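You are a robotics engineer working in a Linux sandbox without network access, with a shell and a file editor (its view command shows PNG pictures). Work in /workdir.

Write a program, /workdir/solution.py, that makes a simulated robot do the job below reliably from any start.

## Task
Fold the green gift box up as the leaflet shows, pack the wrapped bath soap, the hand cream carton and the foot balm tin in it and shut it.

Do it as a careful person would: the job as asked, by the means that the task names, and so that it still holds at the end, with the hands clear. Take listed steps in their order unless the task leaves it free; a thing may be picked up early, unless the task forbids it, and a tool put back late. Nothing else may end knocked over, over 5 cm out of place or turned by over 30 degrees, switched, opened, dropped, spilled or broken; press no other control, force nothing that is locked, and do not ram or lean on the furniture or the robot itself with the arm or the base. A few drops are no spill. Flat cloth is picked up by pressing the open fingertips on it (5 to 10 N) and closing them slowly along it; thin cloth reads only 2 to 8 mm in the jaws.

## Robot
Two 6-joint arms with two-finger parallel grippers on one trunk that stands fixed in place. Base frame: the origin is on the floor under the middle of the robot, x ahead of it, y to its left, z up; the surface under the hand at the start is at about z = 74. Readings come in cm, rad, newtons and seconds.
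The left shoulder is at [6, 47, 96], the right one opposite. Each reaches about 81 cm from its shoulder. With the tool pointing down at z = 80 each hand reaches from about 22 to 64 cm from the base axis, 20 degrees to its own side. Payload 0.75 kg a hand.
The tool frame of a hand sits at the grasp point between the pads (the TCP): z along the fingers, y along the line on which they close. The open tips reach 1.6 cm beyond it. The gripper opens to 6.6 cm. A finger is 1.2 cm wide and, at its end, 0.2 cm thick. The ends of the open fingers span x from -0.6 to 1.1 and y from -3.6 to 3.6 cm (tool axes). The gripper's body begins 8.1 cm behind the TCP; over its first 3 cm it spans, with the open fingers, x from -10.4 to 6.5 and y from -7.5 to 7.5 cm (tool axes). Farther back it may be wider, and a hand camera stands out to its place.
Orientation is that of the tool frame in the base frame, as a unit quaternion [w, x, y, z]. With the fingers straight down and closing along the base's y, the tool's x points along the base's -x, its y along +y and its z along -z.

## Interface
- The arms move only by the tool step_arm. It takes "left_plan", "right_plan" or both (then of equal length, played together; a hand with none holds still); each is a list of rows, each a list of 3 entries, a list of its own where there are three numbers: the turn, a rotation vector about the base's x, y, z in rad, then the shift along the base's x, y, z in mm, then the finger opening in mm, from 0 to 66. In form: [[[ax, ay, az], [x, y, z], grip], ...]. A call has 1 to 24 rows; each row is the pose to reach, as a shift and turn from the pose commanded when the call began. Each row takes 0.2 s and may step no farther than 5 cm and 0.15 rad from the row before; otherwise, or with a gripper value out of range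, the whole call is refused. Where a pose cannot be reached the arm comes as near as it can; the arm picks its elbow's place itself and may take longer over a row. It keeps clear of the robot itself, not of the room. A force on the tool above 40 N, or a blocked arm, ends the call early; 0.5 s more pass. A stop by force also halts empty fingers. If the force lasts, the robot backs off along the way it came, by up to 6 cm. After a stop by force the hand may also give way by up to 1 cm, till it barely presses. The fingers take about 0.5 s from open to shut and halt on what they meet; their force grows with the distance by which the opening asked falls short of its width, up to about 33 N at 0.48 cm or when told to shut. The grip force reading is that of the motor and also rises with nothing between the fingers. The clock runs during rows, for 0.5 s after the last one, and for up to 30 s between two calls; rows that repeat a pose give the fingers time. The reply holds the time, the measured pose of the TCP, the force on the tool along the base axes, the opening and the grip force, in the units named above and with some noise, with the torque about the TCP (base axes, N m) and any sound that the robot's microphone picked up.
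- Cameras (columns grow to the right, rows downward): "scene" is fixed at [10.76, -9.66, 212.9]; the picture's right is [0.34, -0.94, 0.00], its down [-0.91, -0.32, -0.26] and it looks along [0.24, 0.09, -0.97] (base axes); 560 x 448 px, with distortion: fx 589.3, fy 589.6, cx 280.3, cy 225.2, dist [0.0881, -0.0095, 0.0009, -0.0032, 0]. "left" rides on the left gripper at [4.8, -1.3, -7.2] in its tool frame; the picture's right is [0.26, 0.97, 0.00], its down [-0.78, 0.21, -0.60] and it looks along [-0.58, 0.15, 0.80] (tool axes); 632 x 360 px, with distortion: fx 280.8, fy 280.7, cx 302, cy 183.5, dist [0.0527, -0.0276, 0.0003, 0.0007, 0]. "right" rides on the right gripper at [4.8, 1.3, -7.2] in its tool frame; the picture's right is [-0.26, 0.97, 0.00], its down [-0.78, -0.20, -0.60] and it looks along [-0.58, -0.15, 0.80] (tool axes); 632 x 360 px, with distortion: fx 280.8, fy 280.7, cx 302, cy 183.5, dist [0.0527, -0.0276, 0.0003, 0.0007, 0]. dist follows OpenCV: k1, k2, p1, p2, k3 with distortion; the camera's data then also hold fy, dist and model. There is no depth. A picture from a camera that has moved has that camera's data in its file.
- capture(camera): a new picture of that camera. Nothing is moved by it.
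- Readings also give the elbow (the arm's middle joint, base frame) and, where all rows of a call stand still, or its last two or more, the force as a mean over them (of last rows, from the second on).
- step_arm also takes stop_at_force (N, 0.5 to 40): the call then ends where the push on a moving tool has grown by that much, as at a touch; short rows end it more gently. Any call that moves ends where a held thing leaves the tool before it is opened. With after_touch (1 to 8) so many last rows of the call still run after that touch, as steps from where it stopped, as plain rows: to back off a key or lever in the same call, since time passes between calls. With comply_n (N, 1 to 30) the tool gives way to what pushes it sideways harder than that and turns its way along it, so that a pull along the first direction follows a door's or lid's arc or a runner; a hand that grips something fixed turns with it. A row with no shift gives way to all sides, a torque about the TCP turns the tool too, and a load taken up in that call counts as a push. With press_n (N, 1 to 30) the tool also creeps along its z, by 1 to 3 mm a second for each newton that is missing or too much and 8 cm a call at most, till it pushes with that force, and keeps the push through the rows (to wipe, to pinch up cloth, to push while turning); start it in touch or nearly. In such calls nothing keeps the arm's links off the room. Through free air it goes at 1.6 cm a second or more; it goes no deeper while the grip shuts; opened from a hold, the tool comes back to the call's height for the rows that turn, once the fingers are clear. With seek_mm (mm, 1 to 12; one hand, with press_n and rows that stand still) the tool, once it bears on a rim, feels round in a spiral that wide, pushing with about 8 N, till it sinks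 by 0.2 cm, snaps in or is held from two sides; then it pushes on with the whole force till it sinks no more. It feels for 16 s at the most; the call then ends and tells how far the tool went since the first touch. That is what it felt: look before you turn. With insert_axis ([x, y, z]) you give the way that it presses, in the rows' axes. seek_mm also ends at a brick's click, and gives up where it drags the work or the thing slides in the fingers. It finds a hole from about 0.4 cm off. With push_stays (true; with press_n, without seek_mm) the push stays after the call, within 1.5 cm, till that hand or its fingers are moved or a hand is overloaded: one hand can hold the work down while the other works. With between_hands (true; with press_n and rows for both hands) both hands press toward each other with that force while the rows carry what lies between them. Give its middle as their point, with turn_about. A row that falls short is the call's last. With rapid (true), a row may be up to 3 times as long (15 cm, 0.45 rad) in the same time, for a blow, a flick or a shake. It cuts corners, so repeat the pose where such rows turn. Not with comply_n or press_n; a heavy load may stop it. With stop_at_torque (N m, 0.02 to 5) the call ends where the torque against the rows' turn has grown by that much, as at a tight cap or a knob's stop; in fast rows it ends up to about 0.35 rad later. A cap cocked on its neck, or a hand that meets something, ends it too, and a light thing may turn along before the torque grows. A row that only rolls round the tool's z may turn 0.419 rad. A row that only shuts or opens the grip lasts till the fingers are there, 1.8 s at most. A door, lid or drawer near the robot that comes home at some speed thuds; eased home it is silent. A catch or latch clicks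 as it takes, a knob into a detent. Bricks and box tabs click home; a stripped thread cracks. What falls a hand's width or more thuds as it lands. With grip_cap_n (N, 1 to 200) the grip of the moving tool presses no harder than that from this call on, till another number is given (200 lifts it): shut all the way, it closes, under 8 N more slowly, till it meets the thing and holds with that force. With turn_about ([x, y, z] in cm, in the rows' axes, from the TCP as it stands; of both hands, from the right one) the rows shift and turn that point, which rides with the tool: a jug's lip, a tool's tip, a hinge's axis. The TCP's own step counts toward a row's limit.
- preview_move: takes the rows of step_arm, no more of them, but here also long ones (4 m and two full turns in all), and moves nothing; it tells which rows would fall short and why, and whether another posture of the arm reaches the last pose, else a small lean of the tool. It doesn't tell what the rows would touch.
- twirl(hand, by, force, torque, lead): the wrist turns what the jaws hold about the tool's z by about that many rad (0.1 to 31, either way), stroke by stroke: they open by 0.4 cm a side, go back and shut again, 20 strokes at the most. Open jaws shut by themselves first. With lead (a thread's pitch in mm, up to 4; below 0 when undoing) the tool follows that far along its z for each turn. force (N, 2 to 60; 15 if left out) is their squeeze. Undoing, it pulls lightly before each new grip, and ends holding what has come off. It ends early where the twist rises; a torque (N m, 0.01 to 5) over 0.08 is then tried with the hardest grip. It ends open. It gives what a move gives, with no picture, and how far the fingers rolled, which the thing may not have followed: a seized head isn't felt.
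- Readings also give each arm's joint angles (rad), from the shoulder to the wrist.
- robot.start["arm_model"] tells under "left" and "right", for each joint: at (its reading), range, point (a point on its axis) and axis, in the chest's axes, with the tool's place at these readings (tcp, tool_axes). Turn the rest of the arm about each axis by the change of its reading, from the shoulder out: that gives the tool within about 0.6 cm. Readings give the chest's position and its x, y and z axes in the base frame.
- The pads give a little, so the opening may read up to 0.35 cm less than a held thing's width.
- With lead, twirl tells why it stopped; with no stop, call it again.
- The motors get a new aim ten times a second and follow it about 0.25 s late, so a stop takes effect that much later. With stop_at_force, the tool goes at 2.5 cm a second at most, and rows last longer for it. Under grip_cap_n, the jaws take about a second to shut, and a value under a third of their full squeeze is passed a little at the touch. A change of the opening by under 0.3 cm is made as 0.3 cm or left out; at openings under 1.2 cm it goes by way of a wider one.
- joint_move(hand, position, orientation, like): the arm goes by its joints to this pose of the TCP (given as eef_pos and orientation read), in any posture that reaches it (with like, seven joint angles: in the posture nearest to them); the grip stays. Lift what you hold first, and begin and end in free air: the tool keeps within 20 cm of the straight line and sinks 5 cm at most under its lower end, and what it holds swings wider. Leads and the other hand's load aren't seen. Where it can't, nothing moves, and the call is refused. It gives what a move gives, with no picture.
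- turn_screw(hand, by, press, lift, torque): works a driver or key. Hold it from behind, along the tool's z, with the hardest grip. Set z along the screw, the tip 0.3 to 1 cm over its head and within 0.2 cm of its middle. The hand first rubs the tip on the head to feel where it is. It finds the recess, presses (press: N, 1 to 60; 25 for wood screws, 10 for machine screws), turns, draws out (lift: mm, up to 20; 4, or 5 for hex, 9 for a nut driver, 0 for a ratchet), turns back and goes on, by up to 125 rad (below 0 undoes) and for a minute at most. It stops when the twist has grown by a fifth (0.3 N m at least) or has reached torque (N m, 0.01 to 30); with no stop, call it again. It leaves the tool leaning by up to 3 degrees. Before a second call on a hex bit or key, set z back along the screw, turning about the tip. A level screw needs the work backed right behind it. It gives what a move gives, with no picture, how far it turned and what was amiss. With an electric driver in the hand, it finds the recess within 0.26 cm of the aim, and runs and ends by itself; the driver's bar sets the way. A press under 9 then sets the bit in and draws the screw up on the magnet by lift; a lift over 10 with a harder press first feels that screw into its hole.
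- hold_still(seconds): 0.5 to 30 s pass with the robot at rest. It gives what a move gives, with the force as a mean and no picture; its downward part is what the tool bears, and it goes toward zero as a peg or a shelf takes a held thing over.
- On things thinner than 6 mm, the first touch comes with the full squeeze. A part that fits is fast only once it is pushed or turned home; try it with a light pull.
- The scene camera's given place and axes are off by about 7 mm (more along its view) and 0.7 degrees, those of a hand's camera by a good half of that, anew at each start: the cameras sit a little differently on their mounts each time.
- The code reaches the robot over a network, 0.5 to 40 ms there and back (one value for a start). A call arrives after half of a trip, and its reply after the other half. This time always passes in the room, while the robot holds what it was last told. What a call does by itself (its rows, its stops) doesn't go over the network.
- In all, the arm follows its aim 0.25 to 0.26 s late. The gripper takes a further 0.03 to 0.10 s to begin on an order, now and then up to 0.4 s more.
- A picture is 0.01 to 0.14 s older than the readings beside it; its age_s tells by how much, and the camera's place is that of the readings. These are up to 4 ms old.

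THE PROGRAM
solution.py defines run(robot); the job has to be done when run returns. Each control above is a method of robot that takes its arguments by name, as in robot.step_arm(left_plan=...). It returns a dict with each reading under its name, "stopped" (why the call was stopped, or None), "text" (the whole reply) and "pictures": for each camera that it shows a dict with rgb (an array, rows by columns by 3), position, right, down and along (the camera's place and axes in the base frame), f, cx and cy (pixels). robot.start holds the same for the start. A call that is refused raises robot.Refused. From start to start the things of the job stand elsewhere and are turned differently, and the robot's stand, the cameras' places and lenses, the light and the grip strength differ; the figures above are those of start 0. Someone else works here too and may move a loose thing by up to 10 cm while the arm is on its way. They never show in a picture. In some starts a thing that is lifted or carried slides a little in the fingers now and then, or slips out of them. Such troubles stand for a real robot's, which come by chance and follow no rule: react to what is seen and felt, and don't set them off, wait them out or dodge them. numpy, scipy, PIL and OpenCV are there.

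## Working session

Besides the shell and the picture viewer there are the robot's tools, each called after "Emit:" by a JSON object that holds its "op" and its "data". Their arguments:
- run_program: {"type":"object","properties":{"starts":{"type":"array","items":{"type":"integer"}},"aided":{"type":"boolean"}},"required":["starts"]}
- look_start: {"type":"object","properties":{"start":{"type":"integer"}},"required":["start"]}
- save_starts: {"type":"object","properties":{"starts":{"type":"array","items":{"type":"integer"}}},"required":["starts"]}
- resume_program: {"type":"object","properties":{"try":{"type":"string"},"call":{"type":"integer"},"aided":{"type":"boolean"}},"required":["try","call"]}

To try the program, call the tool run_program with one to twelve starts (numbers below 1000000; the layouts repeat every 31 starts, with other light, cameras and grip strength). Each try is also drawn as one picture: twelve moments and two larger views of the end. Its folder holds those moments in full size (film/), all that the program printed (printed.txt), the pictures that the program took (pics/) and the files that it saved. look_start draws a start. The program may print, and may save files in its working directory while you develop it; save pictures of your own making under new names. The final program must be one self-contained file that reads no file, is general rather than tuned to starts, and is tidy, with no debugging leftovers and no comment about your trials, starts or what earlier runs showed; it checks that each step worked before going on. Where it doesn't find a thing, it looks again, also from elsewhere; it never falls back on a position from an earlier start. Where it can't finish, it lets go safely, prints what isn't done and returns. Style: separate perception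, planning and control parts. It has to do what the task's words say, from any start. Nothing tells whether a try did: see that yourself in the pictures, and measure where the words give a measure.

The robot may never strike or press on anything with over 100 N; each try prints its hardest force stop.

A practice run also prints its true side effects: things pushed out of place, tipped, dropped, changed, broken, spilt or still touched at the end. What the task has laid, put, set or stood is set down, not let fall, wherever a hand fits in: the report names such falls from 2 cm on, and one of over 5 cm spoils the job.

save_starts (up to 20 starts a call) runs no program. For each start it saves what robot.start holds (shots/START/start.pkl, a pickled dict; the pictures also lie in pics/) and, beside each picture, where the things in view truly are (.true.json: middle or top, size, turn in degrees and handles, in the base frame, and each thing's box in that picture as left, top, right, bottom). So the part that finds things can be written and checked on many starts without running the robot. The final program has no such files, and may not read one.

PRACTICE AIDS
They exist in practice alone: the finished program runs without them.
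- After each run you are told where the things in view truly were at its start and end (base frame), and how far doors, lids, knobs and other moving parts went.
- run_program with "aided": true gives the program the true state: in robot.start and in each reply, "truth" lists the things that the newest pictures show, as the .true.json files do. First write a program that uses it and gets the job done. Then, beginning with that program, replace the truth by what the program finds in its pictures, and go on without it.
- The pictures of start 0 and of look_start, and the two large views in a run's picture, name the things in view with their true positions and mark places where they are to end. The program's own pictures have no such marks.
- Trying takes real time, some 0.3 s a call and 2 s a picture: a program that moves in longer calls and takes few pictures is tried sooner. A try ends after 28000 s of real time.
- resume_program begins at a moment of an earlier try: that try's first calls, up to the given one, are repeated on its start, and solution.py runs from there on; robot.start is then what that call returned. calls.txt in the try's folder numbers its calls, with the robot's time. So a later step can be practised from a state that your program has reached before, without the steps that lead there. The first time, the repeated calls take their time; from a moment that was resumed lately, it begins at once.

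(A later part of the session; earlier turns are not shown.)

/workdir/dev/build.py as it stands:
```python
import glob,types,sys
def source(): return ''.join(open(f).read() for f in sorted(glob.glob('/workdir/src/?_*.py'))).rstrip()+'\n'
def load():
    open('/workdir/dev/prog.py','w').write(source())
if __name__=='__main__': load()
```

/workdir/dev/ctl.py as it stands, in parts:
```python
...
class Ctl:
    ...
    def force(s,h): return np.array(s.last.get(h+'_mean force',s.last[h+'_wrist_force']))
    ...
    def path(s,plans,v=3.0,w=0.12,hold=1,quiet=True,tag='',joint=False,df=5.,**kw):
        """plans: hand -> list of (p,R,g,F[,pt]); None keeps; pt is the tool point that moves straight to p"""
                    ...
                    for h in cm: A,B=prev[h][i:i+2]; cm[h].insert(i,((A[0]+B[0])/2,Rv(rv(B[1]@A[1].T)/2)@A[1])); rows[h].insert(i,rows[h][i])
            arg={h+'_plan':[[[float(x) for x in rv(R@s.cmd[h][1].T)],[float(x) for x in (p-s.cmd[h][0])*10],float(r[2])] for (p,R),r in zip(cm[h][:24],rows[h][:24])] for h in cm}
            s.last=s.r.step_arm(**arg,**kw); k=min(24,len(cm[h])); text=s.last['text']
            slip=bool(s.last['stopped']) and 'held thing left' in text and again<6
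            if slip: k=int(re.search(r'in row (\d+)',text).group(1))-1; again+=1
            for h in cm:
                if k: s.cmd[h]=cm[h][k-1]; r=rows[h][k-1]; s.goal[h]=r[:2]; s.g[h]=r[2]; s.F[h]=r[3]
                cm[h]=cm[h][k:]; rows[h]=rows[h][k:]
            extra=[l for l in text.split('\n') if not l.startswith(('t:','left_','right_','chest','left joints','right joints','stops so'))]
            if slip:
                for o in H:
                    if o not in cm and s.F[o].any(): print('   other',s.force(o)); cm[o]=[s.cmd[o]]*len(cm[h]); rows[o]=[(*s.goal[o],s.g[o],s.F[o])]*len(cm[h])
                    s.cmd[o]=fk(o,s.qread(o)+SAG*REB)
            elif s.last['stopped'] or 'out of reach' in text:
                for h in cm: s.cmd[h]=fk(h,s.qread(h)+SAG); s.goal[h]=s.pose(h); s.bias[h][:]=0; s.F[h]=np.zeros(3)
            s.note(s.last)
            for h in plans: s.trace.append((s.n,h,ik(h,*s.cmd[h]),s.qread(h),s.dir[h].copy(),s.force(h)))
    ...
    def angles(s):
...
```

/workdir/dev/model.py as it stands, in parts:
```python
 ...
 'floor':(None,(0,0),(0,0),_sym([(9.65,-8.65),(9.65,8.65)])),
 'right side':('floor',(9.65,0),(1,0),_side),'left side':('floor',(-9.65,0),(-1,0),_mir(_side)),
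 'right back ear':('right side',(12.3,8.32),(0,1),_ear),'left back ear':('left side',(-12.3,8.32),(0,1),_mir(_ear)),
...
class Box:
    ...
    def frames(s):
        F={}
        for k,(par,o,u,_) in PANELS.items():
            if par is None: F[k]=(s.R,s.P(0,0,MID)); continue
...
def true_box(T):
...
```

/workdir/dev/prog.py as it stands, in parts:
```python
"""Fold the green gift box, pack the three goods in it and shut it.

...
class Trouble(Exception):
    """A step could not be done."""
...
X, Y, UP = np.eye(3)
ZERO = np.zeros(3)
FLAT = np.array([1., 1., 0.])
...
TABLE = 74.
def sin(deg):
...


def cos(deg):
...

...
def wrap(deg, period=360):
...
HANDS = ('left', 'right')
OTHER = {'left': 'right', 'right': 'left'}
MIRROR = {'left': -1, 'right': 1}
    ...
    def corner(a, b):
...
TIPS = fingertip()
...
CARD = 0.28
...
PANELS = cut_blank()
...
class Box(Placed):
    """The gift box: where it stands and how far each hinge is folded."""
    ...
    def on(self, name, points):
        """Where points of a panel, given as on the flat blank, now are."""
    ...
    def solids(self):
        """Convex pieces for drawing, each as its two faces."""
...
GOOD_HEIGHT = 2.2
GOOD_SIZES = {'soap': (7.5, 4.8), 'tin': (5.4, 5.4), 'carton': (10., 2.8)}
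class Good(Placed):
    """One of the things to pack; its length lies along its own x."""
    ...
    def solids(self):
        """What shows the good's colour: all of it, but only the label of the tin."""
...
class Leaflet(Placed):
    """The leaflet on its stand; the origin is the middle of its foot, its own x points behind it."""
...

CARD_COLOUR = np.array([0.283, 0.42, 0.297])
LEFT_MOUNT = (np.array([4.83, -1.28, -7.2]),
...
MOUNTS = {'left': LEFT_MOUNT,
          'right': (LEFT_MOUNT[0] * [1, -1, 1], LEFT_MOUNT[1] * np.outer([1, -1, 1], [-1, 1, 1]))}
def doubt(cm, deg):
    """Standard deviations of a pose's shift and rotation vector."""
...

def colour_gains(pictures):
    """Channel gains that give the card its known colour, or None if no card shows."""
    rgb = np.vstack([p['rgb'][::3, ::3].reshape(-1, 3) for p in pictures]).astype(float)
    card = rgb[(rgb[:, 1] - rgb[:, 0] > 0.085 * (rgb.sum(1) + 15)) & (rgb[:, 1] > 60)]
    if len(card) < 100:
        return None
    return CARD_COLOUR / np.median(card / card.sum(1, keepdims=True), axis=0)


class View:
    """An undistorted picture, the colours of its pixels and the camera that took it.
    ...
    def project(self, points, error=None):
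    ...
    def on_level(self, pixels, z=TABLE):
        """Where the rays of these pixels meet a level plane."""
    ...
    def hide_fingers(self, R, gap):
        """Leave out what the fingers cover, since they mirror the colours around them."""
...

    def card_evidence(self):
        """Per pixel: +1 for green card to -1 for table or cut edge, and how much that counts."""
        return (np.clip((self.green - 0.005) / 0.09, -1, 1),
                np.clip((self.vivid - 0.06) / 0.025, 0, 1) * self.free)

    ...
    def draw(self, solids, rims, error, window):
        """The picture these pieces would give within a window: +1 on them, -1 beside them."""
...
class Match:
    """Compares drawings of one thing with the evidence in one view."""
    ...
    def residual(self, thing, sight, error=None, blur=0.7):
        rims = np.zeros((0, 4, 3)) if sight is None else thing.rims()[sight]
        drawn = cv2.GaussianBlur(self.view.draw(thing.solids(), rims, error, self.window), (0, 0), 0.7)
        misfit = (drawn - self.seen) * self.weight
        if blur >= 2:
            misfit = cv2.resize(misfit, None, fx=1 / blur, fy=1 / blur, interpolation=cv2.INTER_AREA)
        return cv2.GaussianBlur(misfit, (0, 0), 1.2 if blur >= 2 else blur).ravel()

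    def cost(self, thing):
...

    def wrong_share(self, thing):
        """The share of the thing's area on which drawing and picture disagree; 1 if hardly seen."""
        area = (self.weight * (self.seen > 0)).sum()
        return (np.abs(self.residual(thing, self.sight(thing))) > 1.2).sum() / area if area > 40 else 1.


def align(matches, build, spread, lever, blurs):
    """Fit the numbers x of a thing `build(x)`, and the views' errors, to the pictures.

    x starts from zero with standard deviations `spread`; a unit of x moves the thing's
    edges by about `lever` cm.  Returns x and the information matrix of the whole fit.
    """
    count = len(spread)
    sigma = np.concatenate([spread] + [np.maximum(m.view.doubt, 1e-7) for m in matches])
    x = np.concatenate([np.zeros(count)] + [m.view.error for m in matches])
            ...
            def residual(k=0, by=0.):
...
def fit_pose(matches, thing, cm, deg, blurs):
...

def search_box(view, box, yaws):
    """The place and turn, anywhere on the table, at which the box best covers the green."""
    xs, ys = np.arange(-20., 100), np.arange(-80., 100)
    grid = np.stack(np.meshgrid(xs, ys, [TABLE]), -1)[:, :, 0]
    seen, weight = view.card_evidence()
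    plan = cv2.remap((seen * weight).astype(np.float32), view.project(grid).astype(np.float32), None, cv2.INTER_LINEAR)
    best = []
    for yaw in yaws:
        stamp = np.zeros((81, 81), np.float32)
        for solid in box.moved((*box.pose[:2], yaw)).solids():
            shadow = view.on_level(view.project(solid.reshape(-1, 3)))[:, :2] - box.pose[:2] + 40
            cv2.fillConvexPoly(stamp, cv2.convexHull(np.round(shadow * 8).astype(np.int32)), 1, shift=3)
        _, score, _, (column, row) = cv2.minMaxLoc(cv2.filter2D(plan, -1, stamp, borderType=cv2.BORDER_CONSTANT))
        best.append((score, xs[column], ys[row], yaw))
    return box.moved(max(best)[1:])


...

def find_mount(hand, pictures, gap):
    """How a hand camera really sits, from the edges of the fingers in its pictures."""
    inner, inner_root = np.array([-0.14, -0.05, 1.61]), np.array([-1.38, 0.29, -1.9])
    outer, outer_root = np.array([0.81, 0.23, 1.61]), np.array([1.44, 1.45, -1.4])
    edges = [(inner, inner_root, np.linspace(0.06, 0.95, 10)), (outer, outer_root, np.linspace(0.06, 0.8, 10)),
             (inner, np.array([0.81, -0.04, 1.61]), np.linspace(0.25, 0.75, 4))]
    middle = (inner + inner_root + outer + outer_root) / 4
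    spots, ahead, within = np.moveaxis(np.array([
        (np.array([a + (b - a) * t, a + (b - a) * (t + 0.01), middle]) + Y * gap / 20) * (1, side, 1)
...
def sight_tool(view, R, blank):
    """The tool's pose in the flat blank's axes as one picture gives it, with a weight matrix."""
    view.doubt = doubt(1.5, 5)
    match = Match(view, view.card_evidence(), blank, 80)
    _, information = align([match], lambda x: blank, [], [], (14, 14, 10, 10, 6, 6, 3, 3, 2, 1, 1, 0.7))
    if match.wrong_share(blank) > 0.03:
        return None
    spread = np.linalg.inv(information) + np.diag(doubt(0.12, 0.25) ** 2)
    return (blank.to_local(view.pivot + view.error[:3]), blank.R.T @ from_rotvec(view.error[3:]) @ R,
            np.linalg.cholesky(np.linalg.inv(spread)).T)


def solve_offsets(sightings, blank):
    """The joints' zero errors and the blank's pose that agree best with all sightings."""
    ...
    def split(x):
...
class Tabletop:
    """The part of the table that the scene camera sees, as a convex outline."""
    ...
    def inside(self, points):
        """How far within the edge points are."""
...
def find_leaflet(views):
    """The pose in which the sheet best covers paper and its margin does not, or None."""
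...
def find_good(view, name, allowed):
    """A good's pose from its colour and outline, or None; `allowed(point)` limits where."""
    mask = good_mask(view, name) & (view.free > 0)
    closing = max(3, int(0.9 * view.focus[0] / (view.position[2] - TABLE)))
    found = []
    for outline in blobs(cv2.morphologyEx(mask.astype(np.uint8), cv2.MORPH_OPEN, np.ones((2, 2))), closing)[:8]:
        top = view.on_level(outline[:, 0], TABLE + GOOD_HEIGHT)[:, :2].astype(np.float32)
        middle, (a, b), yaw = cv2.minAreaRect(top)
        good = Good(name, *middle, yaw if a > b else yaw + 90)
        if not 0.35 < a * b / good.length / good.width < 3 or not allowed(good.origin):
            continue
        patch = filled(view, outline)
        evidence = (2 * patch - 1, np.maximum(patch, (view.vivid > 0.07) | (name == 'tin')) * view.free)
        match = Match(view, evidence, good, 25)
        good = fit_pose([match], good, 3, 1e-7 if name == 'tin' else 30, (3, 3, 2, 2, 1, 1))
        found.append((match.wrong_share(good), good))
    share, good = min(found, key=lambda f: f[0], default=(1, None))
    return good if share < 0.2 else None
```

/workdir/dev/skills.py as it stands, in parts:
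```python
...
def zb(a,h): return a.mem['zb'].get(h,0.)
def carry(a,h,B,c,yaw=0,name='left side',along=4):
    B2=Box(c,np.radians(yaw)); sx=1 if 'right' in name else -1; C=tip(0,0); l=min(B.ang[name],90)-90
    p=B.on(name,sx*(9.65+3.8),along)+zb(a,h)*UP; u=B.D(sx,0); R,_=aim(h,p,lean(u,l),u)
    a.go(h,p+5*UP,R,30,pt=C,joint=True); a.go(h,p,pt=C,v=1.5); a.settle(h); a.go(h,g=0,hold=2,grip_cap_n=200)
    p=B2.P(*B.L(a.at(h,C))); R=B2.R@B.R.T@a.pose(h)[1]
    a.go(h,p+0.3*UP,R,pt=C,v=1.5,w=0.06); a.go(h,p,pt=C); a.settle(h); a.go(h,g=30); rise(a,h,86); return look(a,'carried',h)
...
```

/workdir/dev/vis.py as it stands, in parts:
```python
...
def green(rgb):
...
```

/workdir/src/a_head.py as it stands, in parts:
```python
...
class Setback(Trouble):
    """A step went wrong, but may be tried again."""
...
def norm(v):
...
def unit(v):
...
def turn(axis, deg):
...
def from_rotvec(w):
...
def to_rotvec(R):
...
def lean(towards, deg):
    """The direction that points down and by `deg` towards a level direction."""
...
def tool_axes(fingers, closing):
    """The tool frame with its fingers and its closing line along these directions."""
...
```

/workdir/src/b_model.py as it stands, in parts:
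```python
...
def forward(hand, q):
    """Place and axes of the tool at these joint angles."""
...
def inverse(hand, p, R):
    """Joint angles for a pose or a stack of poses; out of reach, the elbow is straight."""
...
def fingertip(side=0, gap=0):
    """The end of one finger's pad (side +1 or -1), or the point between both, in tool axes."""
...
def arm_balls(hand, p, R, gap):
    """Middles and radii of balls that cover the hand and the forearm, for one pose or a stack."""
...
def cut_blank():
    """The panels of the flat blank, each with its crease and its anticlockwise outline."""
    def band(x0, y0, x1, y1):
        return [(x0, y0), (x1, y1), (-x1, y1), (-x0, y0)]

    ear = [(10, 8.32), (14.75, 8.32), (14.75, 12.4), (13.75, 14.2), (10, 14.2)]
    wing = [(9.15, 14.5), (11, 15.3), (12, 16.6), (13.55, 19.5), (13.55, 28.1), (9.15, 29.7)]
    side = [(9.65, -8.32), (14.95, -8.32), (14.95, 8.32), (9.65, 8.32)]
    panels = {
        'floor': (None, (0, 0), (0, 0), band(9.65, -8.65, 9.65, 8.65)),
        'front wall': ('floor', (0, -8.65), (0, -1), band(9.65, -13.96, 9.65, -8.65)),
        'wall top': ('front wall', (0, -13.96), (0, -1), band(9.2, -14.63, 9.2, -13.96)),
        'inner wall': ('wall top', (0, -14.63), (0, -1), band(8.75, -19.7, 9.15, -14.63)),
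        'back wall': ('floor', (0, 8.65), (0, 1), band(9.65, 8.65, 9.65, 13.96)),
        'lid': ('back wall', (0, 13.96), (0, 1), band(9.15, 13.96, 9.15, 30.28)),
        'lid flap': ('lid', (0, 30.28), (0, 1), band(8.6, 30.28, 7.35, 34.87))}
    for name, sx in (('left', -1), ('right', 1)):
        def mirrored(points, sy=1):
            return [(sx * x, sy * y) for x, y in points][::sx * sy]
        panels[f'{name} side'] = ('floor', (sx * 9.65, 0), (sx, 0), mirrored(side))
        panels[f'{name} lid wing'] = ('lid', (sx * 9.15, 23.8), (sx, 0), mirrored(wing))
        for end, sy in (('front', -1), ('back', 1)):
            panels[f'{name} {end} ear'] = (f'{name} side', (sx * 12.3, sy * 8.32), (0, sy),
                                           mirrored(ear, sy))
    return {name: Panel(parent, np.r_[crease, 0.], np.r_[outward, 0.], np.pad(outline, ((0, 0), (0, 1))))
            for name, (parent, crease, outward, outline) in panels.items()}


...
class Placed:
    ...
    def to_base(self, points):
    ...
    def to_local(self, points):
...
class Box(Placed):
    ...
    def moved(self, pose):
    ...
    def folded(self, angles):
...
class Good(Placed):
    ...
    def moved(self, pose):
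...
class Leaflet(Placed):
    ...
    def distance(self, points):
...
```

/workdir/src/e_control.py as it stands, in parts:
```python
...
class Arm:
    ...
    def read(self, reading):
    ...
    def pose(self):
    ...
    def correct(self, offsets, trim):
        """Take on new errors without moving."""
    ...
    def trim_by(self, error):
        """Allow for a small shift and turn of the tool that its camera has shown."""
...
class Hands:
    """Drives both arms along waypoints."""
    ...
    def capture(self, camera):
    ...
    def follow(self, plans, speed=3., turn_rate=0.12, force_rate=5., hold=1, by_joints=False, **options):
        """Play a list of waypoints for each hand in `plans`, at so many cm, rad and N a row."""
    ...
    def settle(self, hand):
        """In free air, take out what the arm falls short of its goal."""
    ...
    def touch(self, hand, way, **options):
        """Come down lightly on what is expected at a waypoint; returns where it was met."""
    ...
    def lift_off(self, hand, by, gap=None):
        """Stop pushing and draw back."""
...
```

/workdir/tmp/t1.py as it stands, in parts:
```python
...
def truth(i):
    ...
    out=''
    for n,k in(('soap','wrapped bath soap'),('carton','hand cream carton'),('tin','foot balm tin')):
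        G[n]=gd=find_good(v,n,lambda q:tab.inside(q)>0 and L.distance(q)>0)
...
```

```bash
cd /workdir; cat > src/d_plan.py <<'E'
# ---------------------------------------------------------------- planning

class Way(namedtuple('Way', 'p R gap force point', defaults=(None, None, None, None, ZERO))):
    """A waypoint: `point` (tool axes) is at p, the tool is turned to R and pushes with `force`.

    What is None stays as it was.
    """

    def tcp(self):
        return self.p - self.R @ self.point

    def shifted(self, by):
        return self._replace(p=self.p + by)


class Leg:
    """The way from one waypoint to the next: straight for its point, or straight in the joints."""

    def __init__(self, hand, start, way, by_joints):
        self.hand, self.start, self.by_joints = hand, start, by_joints
        self.origin = start.p + start.R @ way.point
        self.end = Way(*(old if new is None else new for old, new in zip(start._replace(p=self.origin), way[:4])),
                       way.point)
        self.twist = to_rotvec(self.end.R @ start.R.T)
        self.joints = [inverse(hand, w.tcp(), w.R) for w in (start, self.end)]

    def at(self, share):
        if self.by_joints:
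            p, R = forward(self.hand, self.joints[0] * (1 - share) + self.joints[1] * share)
        else:
            R = from_rotvec(self.twist * share) @ self.start.R
            p = self.origin * (1 - share) + self.end.p * share - R @ self.end.point
        return Way(p, R, self.end.gap, self.start.force * (1 - share) + self.end.force * share)

    def rows(self, speed, turn_rate, force_rate):
        ways = [self.at(share) for share in np.linspace(0, 1, 7 if self.by_joints else 2)]
        most = max(max(norm(b.p - a.p) / speed, norm(to_rotvec(b.R @ a.R.T)) / turn_rate,
                       norm(b.force - a.force) / force_rate) for a, b in zip(ways, ways[1:]))
        return max(1, int(np.ceil(most * (len(ways) - 1) - 1e-6)))


def stacked(ways):
    """The places and axes of the tool at some waypoints, and their widest opening."""
    return np.array([w.tcp() for w in ways]), np.array([w.R for w in ways]), max(w.gap for w in ways)


def placed(points, poses):
    """Points near the origin, turned and shifted by each of the poses."""
    shifts = np.pad(poses[:, None, :2], ((0, 0), (0, 0), (0, 1)))
    return points @ np.swapaxes(turn(UP, poses[:, 2]), 1, 2) + shifts


def apart(balls, others):
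    """The gap between two sets of balls."""
    (a, a_radii), (b, b_radii) = balls, others
    return (norm(a[..., None, :] - b.reshape(-1, 3)) - a_radii[:, None] - np.resize(b_radii, b.size // 3)).min((-1, -2))


def clear_of(balls, cloud):
    return (cKDTree(cloud).query(balls[0])[0] - balls[1]).min(-1)


class Plan:
    """One style of doing a piece of work on the box: the hand and its key waypoints."""
    STYLES = ()

    def __init__(self, box, *style):
        self.box, self.style, self.liking = box, style, 0.
        self.hand, self.keys = self.lay_out(*style)

    @classmethod
    def options(cls, box, *given):
        return [cls(box, *given, *style) for style in itertools.product(*cls.STYLES)]

    def again(self, box):
        return type(self)(box, *self.style)

    def balls(self):
        return arm_balls(self.hand, *stacked(self.keys))

    def spares_box(self):
        """Whether the hand's body keeps off the table and the box."""
        middles, radii = self.balls()
        body = (middles[:, 6:], radii[6:])
        return clear_of(body, self.box.cloud()).min() > 0.3 and (body[0][..., 2] - body[1]).min() > TABLE + 0.5


class Bend(Plan):
    """Bends a panel up: the inner finger pins the card by the crease, the outer one lifts the edge."""
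    STYLES = (HANDS, (1, -1), (0, -3, 3))
    TILT = 48

    def lay_out(self, name, hand, sign, along):
        panel = PANELS[name]
        self.name, self.sign, self.out = name, sign, self.box.R @ panel.outward
        self.width = ((panel.outline - panel.crease) @ panel.outward).max()
        along *= 0.5 if 'wing' in name else 1
        self.crease = self.box.to_base(panel.crease + along * np.cross(UP, panel.outward) + CARD * UP)
        self.liking = -0.1 * abs(along)
        near, far = self.crease - 0.8 * self.out, self.crease - 3.6 * self.out
        return hand, [self.way(near + 8 * UP, 0, 66), self.way(near, -2, 66),
                      self.way(near, self.TILT, 58), self.way(far, self.TILT, 12)]

    def way(self, tip, tilt, gap, force=None, opening=None):
        """The inner fingertip at `tip`, with the fingers truly `opening` apart."""
        return Way(tip, tool_axes(lean(self.out, tilt), self.sign * self.out), gap, force,
                   fingertip(-self.sign, gap if opening is None else opening))


class Ear(Plan):
    """Swings an ear round its upright hinge, held by its top edge."""
    STYLES = ((1, -1),)
    PEAK = 162

    def lay_out(self, name, sign):
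        self.name, self.sign, self.corner = name, sign, np.sign(PANELS[name].crease)
        ways = [self.way(angle, 30) for angle in (0, 55, 110, self.PEAK + 5)]
        return 'right' if 'front' in name else 'left', [ways[0].shifted(6 * UP), *ways, ways[2].shifted(6 * UP)]

    def way(self, angle, gap):
        along = self.box.R @ (self.corner * (-sin(angle), cos(angle), 0))
        across = self.box.R @ (self.corner * (cos(angle), sin(angle), 0))
        hinge = self.box.to_base(self.corner * (9.65, 8.32, 0) + 3.7 * UP)
        return Way(hinge + 3.9 * along, tool_axes(-UP, self.sign * across), gap, None, TIPS)


class Pin(Plan):
    """Holds the box down with shut fingers on a panel that lies flat."""
    STYLES = ((30, 20), (0, -25, 25), (90, 270, 0, 180))

    def lay_out(self, hand, spot, tilt, heading, roll):
        towards = self.box.R @ turn(UP, heading) @ Y * MIRROR[hand]
        R = tool_axes(lean(towards, tilt), np.cross(UP, towards)) @ turn(UP, roll)
        self.way = Way(self.box.at(*spot, CARD), R, 0, None, TIPS)
        self.liking = -0.004 * abs(heading) - 0.1 * (roll % 180 == 0)
        return hand, [self.way.shifted(9 * UP), self.way]


class Front(Plan):
    """Rolls the front wall, its top and the inner wall over the ears, with the right hand."""
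    STYLES = ((1, -1),)

    def lay_out(self, sign):
        self.sign, self.back = sign, self.box.R[:, 1]
        return 'right', [self.way(-20.6, 8, 20, 66), self.way(-20.6, 0, 20, 66), self.way(-21, 0.2, 42, 45),
                         self.way(-12, 3.6, -12, 0), self.way(-21, 9, 40, 48, x=3), self.way(-18.5, 2, 56, 48, x=3),
                         self.way(-9.1, 4.2, 52, 52, x=3), self.way(-8.9, 2.2, -12, 12, x=3)]

    def way(self, y, z, tilt, gap, push=None, x=0, opening=None):
        """The outer fingertip at y, z in the box's axes; `push` is (backward, downward)."""
        return Way(self.box.at(x, y, z), tool_axes(lean(self.back, tilt), self.sign * self.back), gap,
                   None if push is None else push[0] * self.back - push[1] * UP,
                   fingertip(-self.sign, gap if opening is None else opening))


class Seat(Plan):
    """Presses on the wall top with the left hand, so that the tabs go into their slots."""
    STYLES = ((-7.5, -6), (60, 30, 0), (40, 50), (0, 180, 45, 135, 225, 315, 90, 270))

    def lay_out(self, x, heading, tilt, roll):
        towards = self.box.R @ turn(UP, heading) @ -Y
        R = tool_axes(lean(towards, tilt), np.cross(UP, towards)) @ turn(UP, roll)
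        lowest = TIPS - np.array([0.47, 0.3, 0]) * np.clip(4 * R[2], -1, 1)
        self.way = Way(self.box.at(x, -8.05, 5.8), R, 4, None, lowest)
        return 'left', [self.way.shifted(4 * UP - 3 * towards), self.way]


class LidLift(Plan):
    """Lifts the lid by its flap with the left hand."""
    STYLES = ((1, -1),)
    TOP = 66

    def lay_out(self, sign):
        self.sign, self.flap = sign, max(self.box.angles['lid flap'], 60)
        return 'left', [self.way(0, 30).shifted(6 * UP)] + [self.way(a, 30) for a in (0, self.TOP / 2, self.TOP)]

    def way(self, angle, gap):
        box = self.box.folded({'back wall': 0.85 * angle, 'lid': 0.2 * angle, 'lid flap': self.flap})
        back = box.R[:, 1]
        R = tool_axes(lean(-back, max(90 - self.flap - 1.05 * angle, -35)), self.sign * back)
        return Way(box.on('lid flap', (0, 33.3, 0)) + 0.2 * UP, R, gap, None, TIPS)


class LidPush(Plan):
    """Pushes the lid from behind with the left hand."""
    STYLES = ((1, -1),)

    def lay_out(self, sign):
        self.sign, self.back = sign, self.box.R[:, 1]
        under = self.way(9, 12, 13, 2.6, 55)
        return 'left', [under.shifted(13 * self.back + 12 * UP), under.shifted(6.5 * self.back + 3.5 * UP), under,
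                        self.way(96, 15, 4.3, 0.2, 52), self.straddle(54), self.straddle(85)]

    def axes(self, tilt):
        return tool_axes(lean(-self.back, tilt), self.sign * self.back)

    def way(self, wall, lid, up, behind, tilt):
        """The shut fingers `up` cm from the lid's crease and `behind` its outside."""
        box = self.box.folded({'back wall': wall, 'lid': lid})
        return Way(box.on('lid', (0, 13.96 + up, -behind)) + 0.2 * UP, self.axes(tilt), 0, None, TIPS)

    def straddle(self, lid, push=0.):
        """One finger on the lid and the other behind the back wall."""
        tip = self.way(90, lid, 4.3, CARD / 2, 0).p
        tilt = np.clip(34 + (70 - lid) * 0.55, 22, 50)
        gap = min((8.85 - self.box.to_local(tip)[1]) / cos(tilt) * 10, 66)
        return Way(tip, self.axes(tilt), gap, -push * UP, fingertip(-self.sign, gap))


class Tuck(Plan):
    """Steadies the front wall, then guides the lid's flap in, with the right hand's shut fingers."""
    STYLES = ((1, -1),)

    def lay_out(self, sign):
        self.back = self.box.R[:, 1]
        self.R = tool_axes(lean(self.back, 45), sign * self.back)
        return 'right', [self.way(-10, 12), self.way(-8.6, 5.7), self.way(-12, 7), self.way(-5.5, 5.7)]

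    def way(self, y, z):
        return Way(self.box.at(0, y, z), self.R, 0, None, TIPS)

    def on_flap(self, wall, lid, flap, before=0., push=0.):
        box = self.box.folded({'back wall': wall, 'lid': lid, 'lid flap': flap})
        return Way(box.on('lid flap', (0, 33, -CARD / 2 - before)), self.R, 0, push * self.back, TIPS)


class Carry(Plan):
    """Takes the box by a side that stands."""
    STYLES = (HANDS, (1, -1), (0, -4, 4), (0, -20, 20))

    def lay_out(self, name, hand, sign, along, slant):
        panel, R = PANELS[name], self.box.frames[name][0]
        fingers = R @ (Y * sin(slant) - panel.outward * cos(slant))
        self.way = Way(self.box.on(name, panel.crease + 3.6 * panel.outward + along * Y),
                       tool_axes(fingers, sign * R[:, 2]), 30, None, TIPS)
        self.liking = -0.01 * abs(slant) - 0.03 * abs(along)
        return hand, [self.way.shifted(7 * UP), self.way]


class Drag(Plan):
    """Slides the flat blank with both fingertips on its floor."""
    STYLES = (HANDS, (1, -1), range(0, 360, 45), (0, 20, 35))

    def lay_out(self, hand, sign, heading, tilt):
        towards = self.box.R @ turn(UP, heading) @ X
        R = tool_axes(lean(towards, tilt), sign * np.cross(UP, towards))
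        self.way, self.liking = Way(self.box.at(0, 0, CARD), R, 66, None, TIPS), -0.01 * tilt
        return hand, [self.way.shifted(8 * UP), self.way]


class Transfer:
    """Takes a good across its width and sets it down as `target`, `level` cm above the table."""

    def __init__(self, good, target, level, hand, sign, slant):
        self.good, self.target, self.level, self.hand, self.style = good, target, level, hand, (hand, sign, slant)
        self.pick, self.place = (
            Way(g.at(0.6 * sin(slant), 0, z + 0.6 + 0.3 * abs(sin(slant))),
                tool_axes(lean(g.R[:, 0], slant), sign * g.R[:, 1]), min(10 * good.width + spare, 66), None, TIPS)
            for g, z, spare in ((good, 0, 20), (target, level, 10)))
        self.lookout = self.pick.shifted(9 * UP + 2.5 * self.pick.R[:, 0] * FLAT)._replace(gap=66)


GRID = np.stack(np.meshgrid(np.arange(26, 58, 1.5), np.arange(-16, 32, 2.)), -1).reshape(-1, 2)
PACKING = {'carton': (-3.6, 0), 'tin': (2.4, 4.7), 'soap': (2.4, -2.6)}
PARKING = {hand: Way(np.array([33., -42 * MIRROR[hand], 101]), DOWN, 66) for hand in HANDS}


class Room:
    """What is known to stand on the table, and the choices that follow from it."""
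    ENOUGH, PLENTY = 0.8, 2.5

    def __init__(self):
        self.table = self.leaflet = self.box = None
        self.goods, self.offsets = {}, dict.fromkeys(HANDS, np.zeros(6))

    def ease(self, hand, p, R, gap):
        """How many cm poses keep from the joints' ends, the robot's stand and the leaflet."""
        q = inverse(hand, p, R) - self.offsets[hand] + SAG
        joints = 25 * np.minimum(q - JOINT_LOW, JOINT_HIGH - q).min(-1)
        stretch = (UPPER_ARM + FOREARM) * (np.cos(0.075) - np.cos((q[..., 2] - ELBOW_OFFSET) / 2))
        middles, radii = arm_balls(hand, p, R, gap)
        free = np.minimum(np.maximum(middles[..., 0] - STAND_FRONT, middles[..., 2] - STAND_TOP),
                          self.leaflet.distance(middles)) - radii
        return np.min([joints, 1.5 * stretch, free.min(-1)], axis=0)

    def rate(self, plan, poses=None):
        """A plan's least ease; with poses, that of a plan made at the origin, at each of them."""
        p, R, gap = stacked(plan.keys)
        tips = np.array([key.p for key in plan.keys])
        if poses is not None:
            p, R, tips = placed(p, poses), turn(UP, poses[:, 2])[:, None] @ R, placed(tips, poses)
        support = np.where(tips[..., 2] < TABLE + 1, self.table.inside(tips) + 0.5, np.inf)
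        unbroken = np.abs(np.diff(inverse(plan.hand, p, R), axis=-2)).max((-1, -2)) < 3
        return np.where(unbroken, np.minimum(self.ease(plan.hand, p, R, gap), support).min(-1), -9)

    def best(self, plans, beside=None):
        """The easiest plan, if any will do; `beside` is a plan of the other hand to keep off."""
        def score(plan):
            room = min(self.rate(plan), self.PLENTY)
            if beside and room > 0:
                room = min(room, apart(plan.balls(), beside.balls()).min() - 2)
            return room + plan.liking if room > 0 else -np.inf

        plan = max(plans, key=score, default=None)
        return plan if plan and score(plan) > -np.inf else None

    def rate_work(self, work, poses):
        """For each pose of the box, the ease of a piece of work: a list of plans' kinds."""
        rating = np.full(len(poses), self.PLENTY)
        for kind, *given in work:
            best = np.full(len(poses), -9.)
            for plan in kind.options(Box(), *given):
                unsure = (best < rating) & (rating > -1)
                if unsure.any():
                    best[unsure] = np.maximum(best[unsure], self.rate(plan, poses[unsure]))
            rating = np.minimum(rating, best)
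        return rating

    def footing(self, poses):
        """How well the box would lie on the table, and clear of the leaflet and the stand."""
        cloud = placed(Box(angles=self.box.angles).cloud()[::2], poses)
        middle = placed(np.array([(x, y, TABLE) for x in (-6, 6) for y in (-8, 22)]), poses)
        return np.min([self.leaflet.distance(cloud).min(1), cloud[..., 0].min(1) - STAND_FRONT,
                       self.table.inside(middle).min(1)], axis=0)

    def stations(self, works, may_turn):
        """Poses of the box for the first work and as many of the next as can be, the best first."""
        yaws = np.arange(-60., 61, 10) if may_turn else self.box.pose[2:]
        poses = np.array([(*spot, yaw) for spot in GRID for yaw in yaws])
        rating = np.minimum(self.footing(poses), self.PLENTY)
        poses, rating, worth = poses[rating > 0.5], rating[rating > 0.5], np.zeros((rating > 0.5).sum())
        good = np.ones(len(poses), bool)
        for i, work in enumerate(works):
            better = np.minimum(rating[good], self.rate_work(work, poses[good]))
            keep = better > (self.ENOUGH + 0.7 if i else min(self.ENOUGH + 0.7, better.max(initial=0) - 0.3))
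            good[good] = keep
            rating[good], worth[good] = better[keep], i + 1
            if not good.any():
                break
        change = norm(poses[:, :2] - self.box.pose[:2]) + 0.2 * np.abs(poses[:, 2] - self.box.pose[2])
        score = 0.6 * worth + rating - 0.025 * change
        return [poses[i] for i in np.argsort(-score) if worth[i] and rating[i] > 0][:60]

    def haul(self, target):
        """A hold on the box and the poses, on the way to `target`, through which it can take it."""
        poses, box = np.linspace(self.box.pose, target, 13), Box(angles=self.box.angles)
        footing = self.footing(poses)
        if footing.min() < min(footing[0] - 0.3, 0.5):
            return None, poses[:1]
        sides = [side for side in ('left side', 'right side') if box.angles[side] > 70]
        plans = [plan for side in sides for plan in Carry.options(box, side)] or Drag.options(box)
        best = (0, None, 1)
        for plan in plans:
            ease = np.minimum.accumulate(np.minimum(self.rate(plan, poses), self.PLENTY))
            count = (ease > 0.3).sum()
            score = count + ease[count - 1] + plan.liking
            if count > 3 and score > best[0] and plan.spares_box():
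                best = (score, plan.again(self.box), count)
        return best[1], poses[:best[2]]

    def cloud(self, without=None):
        return np.vstack([self.box.cloud()] + [good.cloud() for name, good in self.goods.items() if name != without])

    def transfer(self, good, targets, level):
        """The best way to bring a good to one of the targets, or None."""
        def turned(thing):
            turns = range(0, 360, 15) if thing.name == 'tin' else (0, 180)
            return [thing.moved(thing.pose + (0, 0, by)) for by in turns]

        cloud, best = self.cloud(good.name), (-np.inf, None)

        def room(hand, *ways):
            p, R, gap = stacked(ways)
            ease = self.ease(hand, p, R, gap).min()
            if ease < 0.2:
                return -np.inf
            middles, radii = arm_balls(hand, p[0], R[0], ways[0].gap)
            free = min(clear_of((middles, radii), cloud) + 0.6, (middles[6:, 2] - radii[6:]).min() - TABLE - 0.5)
            return min(ease, self.PLENTY) + 2 * min(free, 1) if free > 0 else -np.inf

        for hand, slant in itertools.product(HANDS, (0, 12, 24, 34, 44)):
            for sign in (1, -1):
                picks = [(room(hand, t.pick, t.lookout), t.good)
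                         for t in (Transfer(g, g, level, hand, sign, slant) for g in turned(good))]
                first, held = max(picks, key=lambda pair: pair[0])
                for target in targets if first > -np.inf else ():
                    plan = Transfer(held, target, level, hand, sign, slant)
                    score = min(first, room(hand, plan.place, plan.place.shifted(9 * UP))) - 0.03 * slant
                    best = max(best, (score - 0.5 * (hand == 'left'), plan), key=lambda pair: pair[0])
        return best[1]

    def free_spots(self, good, keep_off):
        """Places for a good to wait at, clear of some balls; the handiest first."""
        spots = np.array([(x, y, TABLE + 1) for x in range(28, 64, 2) for y in range(-48, -6, 2)])
        taken = np.vstack([self.cloud(good.name)] + [middles.reshape(-1, 3) for middles, _ in keep_off])
        radii = np.concatenate([np.zeros(len(self.cloud(good.name)))]
                               + [np.resize(r, middles.size // 3) for middles, r in keep_off])
        low = taken[:, 2] - radii < TABLE + 4
        free = np.min([(norm((spots[:, None] - taken[low])[..., :2]) - radii[low]).min(1) - 8,
                       self.table.inside(spots) - 7, self.leaflet.distance(spots) - 12], axis=0)
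        score = np.minimum(free, 1) - 0.03 * np.abs(spots[:, 1] + 38) - 0.02 * np.abs(spots[:, 0] - 42)
        return spots[np.argsort(-score)[:4], :2]

    def route(self, hand, start, end, other, load=None):
        """Waypoints, joined in the joints, that keep clear of all that is known, and by how much."""
        cloud, gap = self.cloud(load and load.name), max(start.gap, end.gap)
        held = load and (load.ring(1.1) - load.origin) @ load.R

        def clearance(ways):
            p, R, _ = stacked(ways)
            middles, radii = arm_balls(hand, p, R, gap)
            free = [self.ease(hand, p, R, gap) + 1, clear_of((middles, radii), cloud),
                    apart((middles, radii), other) - 1.5, (middles[..., 2] - radii).min(-1) - TABLE]
            if load:
                ring = p[:, None] + (held[:, (0, 1, 2)] * (1, 1, 0) + (0, 0, 1.1)) @ np.swapaxes(R, 1, 2)
                free.append(clear_of((ring, np.full(len(held), 1.1)), cloud))
            return np.min(free, axis=0)

        def raised(way, z, pulled=0.):
            inward = (np.array([33., way.tcp()[1], 0]) - way.tcp()) * FLAT * pulled
            return Way(way.tcp() + UP * max(z - way.tcp()[2], 0) + inward, way.R, gap)

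        wanted = np.minimum(clearance([start, end._replace(gap=gap)]) - 0.4, 1.5)
        best = (-np.inf, None)
        for z, pulled in ((0, 0), (86, 0), (91, 0), (97, 0), (91, 0.6), (97, 1), (104, 0.6)):
            vias = [raised(start, z, pulled), raised(end, z, pulled)] if z else []
            ways = [start, *vias, raised(end, 0)]
            samples = [Leg(hand, a, b._replace(force=ZERO), True).at(share)
                       for a, b in zip([start] + [w._replace(force=ZERO) for w in ways[1:]], ways[1:])
                       for share in np.linspace(0, 1, 12)]
            near = [norm(stacked(samples)[0] - way.tcp()) for way in (start, end)]
            needed = np.min([want + 0.15 * np.maximum(d - 2, 0) for want, d in zip(wanted, near)], axis=0)
            spare = (clearance(samples) - np.minimum(needed, 1.5)).min()
            best = max(best, (spare, vias + [end]), key=lambda pair: pair[0])
            if spare >= 0:
                break
        return best[1], best[0]


def lookouts(room, hand, target):
    """Poses from which a hand's camera sees a point, with its joints at varied angles."""
    m, towards = MIRROR[hand], (target - SHOULDER[hand]) * FLAT
    heading, ways = np.degrees(np.arctan2(towards[1], towards[0])), []
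    for yaw, roll, pitch, height in ((0, 0, 10, 30), (50, -25, 0, 25), (-50, 25, 0, 25), (-80 * m, -20 * m, -10, 23),
                                     (20 * m, 20 * m, -20, 28), (-30 * m, 0, -30, 23)):
        R = turn(UP, heading) @ turn(Y, pitch) @ turn(X, roll) @ turn(UP, yaw) @ DOWN
        sight = R @ unit([-0.33, 0, 0.94])
        ideal = target + sight * height / sight[2] - R @ MOUNTS[hand][0]
        spots = ideal + np.array(list(itertools.product(range(-24, 25, 3), range(-24, 25, 3), (0, 4))))
        ease = room.ease(hand, spots, np.broadcast_to(R, (len(spots), 3, 3)), 66)
        ways.append(Way(spots[np.argmax(10 * np.minimum(ease, 4) - norm(spots - ideal))], R, 66))
    return ways


E
```

```text
(no output)
```

```bash
cd /workdir; python3 - <<'E'
s=open('src/d_plan.py').read()
s=s.replace('''        """Waypoints, joined in the joints, that keep clear of all that is known, and by how much."""
        cloud, gap = self.cloud(load and load.name), max(start.gap, end.gap)
        held = load and (load.ring(1.1) - load.origin) @ load.R
''','''        """Waypoints, joined in the joints, that keep clear of all that is known, and by how much.

        `other` are the other arm's balls and `load` the points of a held good in tool axes.
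        """
        cloud, gap = self.cloud(), max(start.gap, end.gap)
''')
s=s.replace('''            if load:
                ring = p[:, None] + (held[:, (0, 1, 2)] * (1, 1, 0) + (0, 0, 1.1)) @ np.swapaxes(R, 1, 2)
                free.append(clear_of((ring, np.full(len(held), 1.1)), cloud))
''','''            if load is not None:
                free.append(clear_of((p[:, None] + load @ np.swapaxes(R, 1, 2), GOOD_HEIGHT / 2), cloud))
''')
s=s.replace('''        self.lookout = self.pick.shifted(9 * UP + 2.5 * self.pick.R[:, 0] * FLAT)._replace(gap=66)
''','''        self.lookout = self.pick.shifted(9 * UP + 2.5 * self.pick.R[:, 0] * FLAT)._replace(gap=66)
        self.load = (good.ring(GOOD_HEIGHT / 2, 0.8) - self.pick.tcp()) @ self.pick.R

    def again(self, good, target):
        """The same style for slightly different poses."""
        def like(new, old):
            return new.moved((*new.pose[:2], old.pose[2] + wrap(new.pose[2] - old.pose[2], 180)))

        good = good.moved((*good.pose[:2], self.good.pose[2])) if good.name == 'tin' else like(good, self.good)
        return Transfer(good, like(target, self.target), self.level, *self.style)
''')
open('src/d_plan.py','w').write(s)

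s=open('src/c_see.py').read()
s=s.replace('''    def card_evidence(self):''','''    def hide(self, thing):
        self.free *= self.draw(thing.solids(), NO_RIMS, None, (0, 0, *self.light.shape[::-1])) < 0

    def card_evidence(self):''')
s=s.replace("rims = np.zeros((0, 4, 3)) if sight is None","rims = NO_RIMS if sight is None").replace("CARD_COLOUR = ","NO_RIMS = np.zeros((0, 4, 3))\nCARD_COLOUR = ",1)
s=s.replace("np.clip((self.vivid - 0.06) / 0.025, 0, 1) * self.free)","np.clip((self.vivid - 0.06) / 0.025, 0, 1) * np.clip(self.light / 30 - 2, 0, 1) * self.free)")
a=s.index('def search_box'); b=s.index('def find_mount')
s=s[:a]+'''def search_box(views, box, yaws):
    """The place and turn, anywhere on the table, at which the box best covers the green."""
    xs, ys = np.arange(-20., 100), np.arange(-80., 100)
    grid = np.stack(np.meshgrid(xs, ys, [TABLE]), -1)[:, :, 0]
    plans = [cv2.remap(np.multiply(*view.card_evidence()).astype(np.float32),
                       view.project(grid).astype(np.float32), None, cv2.INTER_LINEAR) for view in views]
    best = []
    for yaw in yaws:
        cover = 0
        for view, plan in zip(views, plans):
            stamp = np.zeros((101, 101), np.float32)
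            for solid in box.moved((*box.pose[:2], yaw)).solids():
                shadow = view.on_level(view.project(solid.reshape(-1, 3)))[:, :2] - box.pose[:2] + 50
                cv2.fillConvexPoly(stamp, cv2.convexHull(np.round(shadow * 8).astype(np.int32)), 1, shift=3)
            cover = cover + cv2.filter2D(plan, -1, stamp, borderType=cv2.BORDER_CONSTANT)
        _, score, _, (column, row) = cv2.minMaxLoc(cover)
        best.append((score, xs[column], ys[row], yaw))
    return box.moved(max(best)[1:])


def track_box(views, box, hinges, drift):
    """Refit the box after it may have drifted; `hinges` gives the range each named one may be in.

    The first view is the scene camera's.  Also returns the share of the green that does not fit.
    """
    for view in views:
        view.error = np.zeros(6)
    matches = [Match(view, view.card_evidence(), box, 40) for view in views]
    box = fit_pose(matches[:1], box, drift, 3 * drift, (6, 3, 3, 2) if drift > 1 else (3, 2))
    names = list(hinges)
    for name in names * min(len(names), 2):
        tried = [box.folded({name: angle}) for angle in np.arange(*hinges[name], 3.)]
        box = min(tried, key=lambda b: sum(match.cost(b) for match in matches))

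    def build(x):
        return Box(*(box.pose + x[:3]), {**box.angles, **{n: box.angles[n] + d for n, d in zip(names, x[3:])}})

    x, _ = align(matches, build, [0.5, 0.5, 1.5] + [6] * len(names), [1, 1, 0.2] + [0.1] * len(names),
                 (4, 3, 2, 2, 1, 1, 0.7))
    return build(x), wrong_share(matches, build(x))


'''+s[b:]
a=s.index('    def wrong_share'); b=s.index('def align')
s=s[:a]+'''
def wrong_share(matches, thing):
    """The share of the thing's area on which drawings and pictures disagree; 1 if it is hardly seen."""
    areas = [(m.weight * (m.seen > 0)).sum() for m in matches]
    shares = [(np.abs(m.residual(thing, m.sight(thing))) > 1.2).sum() / area
              for m, area in zip(matches, areas) if area > 40]
    return np.mean(shares) if shares else 1.


'''+s[b:]
s=s.replace("match.wrong_share(blank)","wrong_share([match], blank)").replace("match.wrong_share(good)","wrong_share([match], good)")
s=s.rstrip()+'''


class Eyes:
    """What is known of the cameras; turns their pictures into views."""

    def __init__(self, pictures):
        scene = pictures['scene']
        self.scene = (np.array(scene['position']), np.c_[scene['right'], scene['down'], scene['along']])
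        self.mounts, self.gains = dict(MOUNTS), dict.fromkeys(pictures, np.ones(3))
        for camera, picture in pictures.items():
            self.balance(camera, [picture])

    def balance(self, camera, pictures):
        gains = colour_gains(pictures)
        if gains is not None:
            self.gains[camera] = gains

    def scene_view(self, picture):
        return View(picture, self.gains['scene'], *self.scene)

    def hand_view(self, hand, picture, q, gap):
        (p, R), (position, axes) = forward(hand, q), self.mounts[hand]
        view = View(picture, self.gains[hand], p + R @ position, R @ axes, pivot=p, shrink=2)
        view.hide_fingers(R, gap)
        view.doubt = doubt(0.25, 0.5)
        return view

    def calibrate(self, shots, scene, blank, leaflet):
        """From pictures of the flat blank, find the cameras' places; returns the blank and the joints' errors.

        Each shot is a hand, its joint readings and its picture, taken with open fingers.
        """
        for hand in HANDS:
            pictures = [picture for taker, _, picture in shots if taker == hand]
            self.balance(hand, pictures)
            self.mounts[hand] = find_mount(hand, pictures, 66)
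        offsets = dict.fromkeys(HANDS, np.zeros(6))
        for _ in range(3):
            sightings = []
            for hand, q, picture in shots:
                view = self.hand_view(hand, picture, q + offsets[hand], 66)
                view.hide(leaflet)
                sighting = sight_tool(view, forward(hand, q + offsets[hand])[1], blank)
                sightings += [(hand, q, sighting)] if sighting else []
            blank, offsets = solve_offsets(sightings, blank)
        if min(sum(taker == hand for taker, *_ in sightings) for hand in HANDS) < 3:
            raise Setback('the hand cameras do not show the flat box clearly')
        scene.doubt = doubt(0.8, 0.7)
        align([Match(scene, scene.card_evidence(), blank, 40)], lambda x: blank, [], [], (6, 6, 3, 3, 2, 1, 1, 0.7))
        self.scene = scene.camera()
        return blank, offsets


'''
open('src/c_see.py','w').write(s)
E
cat > src/f_skills.py <<'E'
# ---------------------------------------------------------------- skills

class Worker:
    """Looking, getting about, and moving the box and the goods."""

    def __init__(self, robot):
        self.hands, self.eyes, self.room = Hands(robot), Eyes(robot.start['pictures']), Room()
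        self.held = None

    @property
    def box(self):
        return self.room.box

    def view(self, camera, picture=None):
        picture = picture or self.hands.capture(camera)
        if camera == 'scene':
            view = self.eyes.scene_view(picture)
        else:
            arm = self.hands[camera]
            arm.correct(arm.offsets, np.zeros(6))
            view = self.eyes.hand_view(camera, picture, arm.q + arm.offsets, arm.gap)
        if self.room.leaflet:
            view.hide(self.room.leaflet)
        return view

    def look(self, *hands, hinges=None, drift=0.8):
        """Find the box and some of its hinges anew; returns how far it was from where it was thought."""
        views, before = [self.view(camera) for camera in ('scene', *hands)], self.box
        box, wrong = track_box(views, before, hinges or {}, drift)
        if wrong > 0.05:
            found = search_box(views[:1], box, before.pose[2] + np.arange(-45, 46, 5))
            start = found if track_box(views, found, hinges or {}, 2)[1] < wrong else before
            box, wrong = track_box(views, start, hinges or {}, 2 if start is found else drift)
        if wrong > 0.25:
            raise Setback('the box does not look as it should')
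        self.room.box = box
        for hand, view in zip(hands, views[1:]):
            self.hands[hand].trim_by(view.error)
        return norm(box.at(0, 10) - before.at(0, 10)) + 0.15 * abs(box.pose[2] - before.pose[2])

    def spot_goods(self, views, names):
        """Note where these goods are seen; returns the names of those that are not."""
        def allowed(point):
            return self.room.table.inside(point) > -6 and self.room.leaflet.distance(point) > 0

        missing = []
        for name in names:
            good = next(filter(None, (find_good(view, name, allowed) for view in views)), None)
            if good:
                self.room.goods[name] = good
            else:
                missing.append(name)
        return missing

    def seek_goods(self, names):
        """Look for goods with the scene camera, and if need be from several places with the hands."""
        missing = self.spot_goods([self.view('scene')], names)
        for hand, x, y in (('right', 38, -28), ('right', 26, -24), ('right', 52, -24), ('right', 40, -6),
                           ('right', 36, -44), ('left', 36, 6), ('left', 36, 26)):
            if not missing:
                return
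            self.travel(hand, lookouts(self.room, hand, np.array([x, y, TABLE]))[0])
            missing = self.spot_goods([self.view(hand), self.view('scene')], missing)
        if missing:
            raise Trouble(f'the {missing[0]} is nowhere to be seen')

    def travel(self, hand, way, load=None, hold=1):
        """Go through free air to a waypoint, sending the other hand off if it is in the way."""
        other = self.hands[OTHER[hand]]
        route, spare = self.room.route(hand, self.hands[hand].goal, way, other.balls(), load)
        if spare < -0.5 and not other.goal.force.any() and way is not PARKING[hand] and not self.parked(other.hand):
            self.park(other.hand)
            route, spare = self.room.route(hand, self.hands[hand].goal, way, other.balls(), load)
        if spare < -2.5:
            raise Setback(f'the {hand} hand has no clear way')
        self.hands.go(hand, *route, speed=4.5, turn_rate=0.135, by_joints=True, hold=hold)

    def parked(self, hand):
        return norm(self.hands[hand].goal.p - PARKING[hand].p) < 4

    def unpin(self, hand):
        if self.hands[hand].goal.force.any():
            self.hands.lift_off(hand, 9 * UP)

    def park(self, *hands):
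        for hand in hands:
            self.unpin(hand)
            if not self.parked(hand):
                self.travel(hand, PARKING[hand], hold=0)

    def choose(self, plans, beside=None):
        plan = self.room.best(plans, beside)
        if plan is None:
            raise Setback('no hand can get at the box there')
        return plan

    def approach(self, plan, hover, hinges=None):
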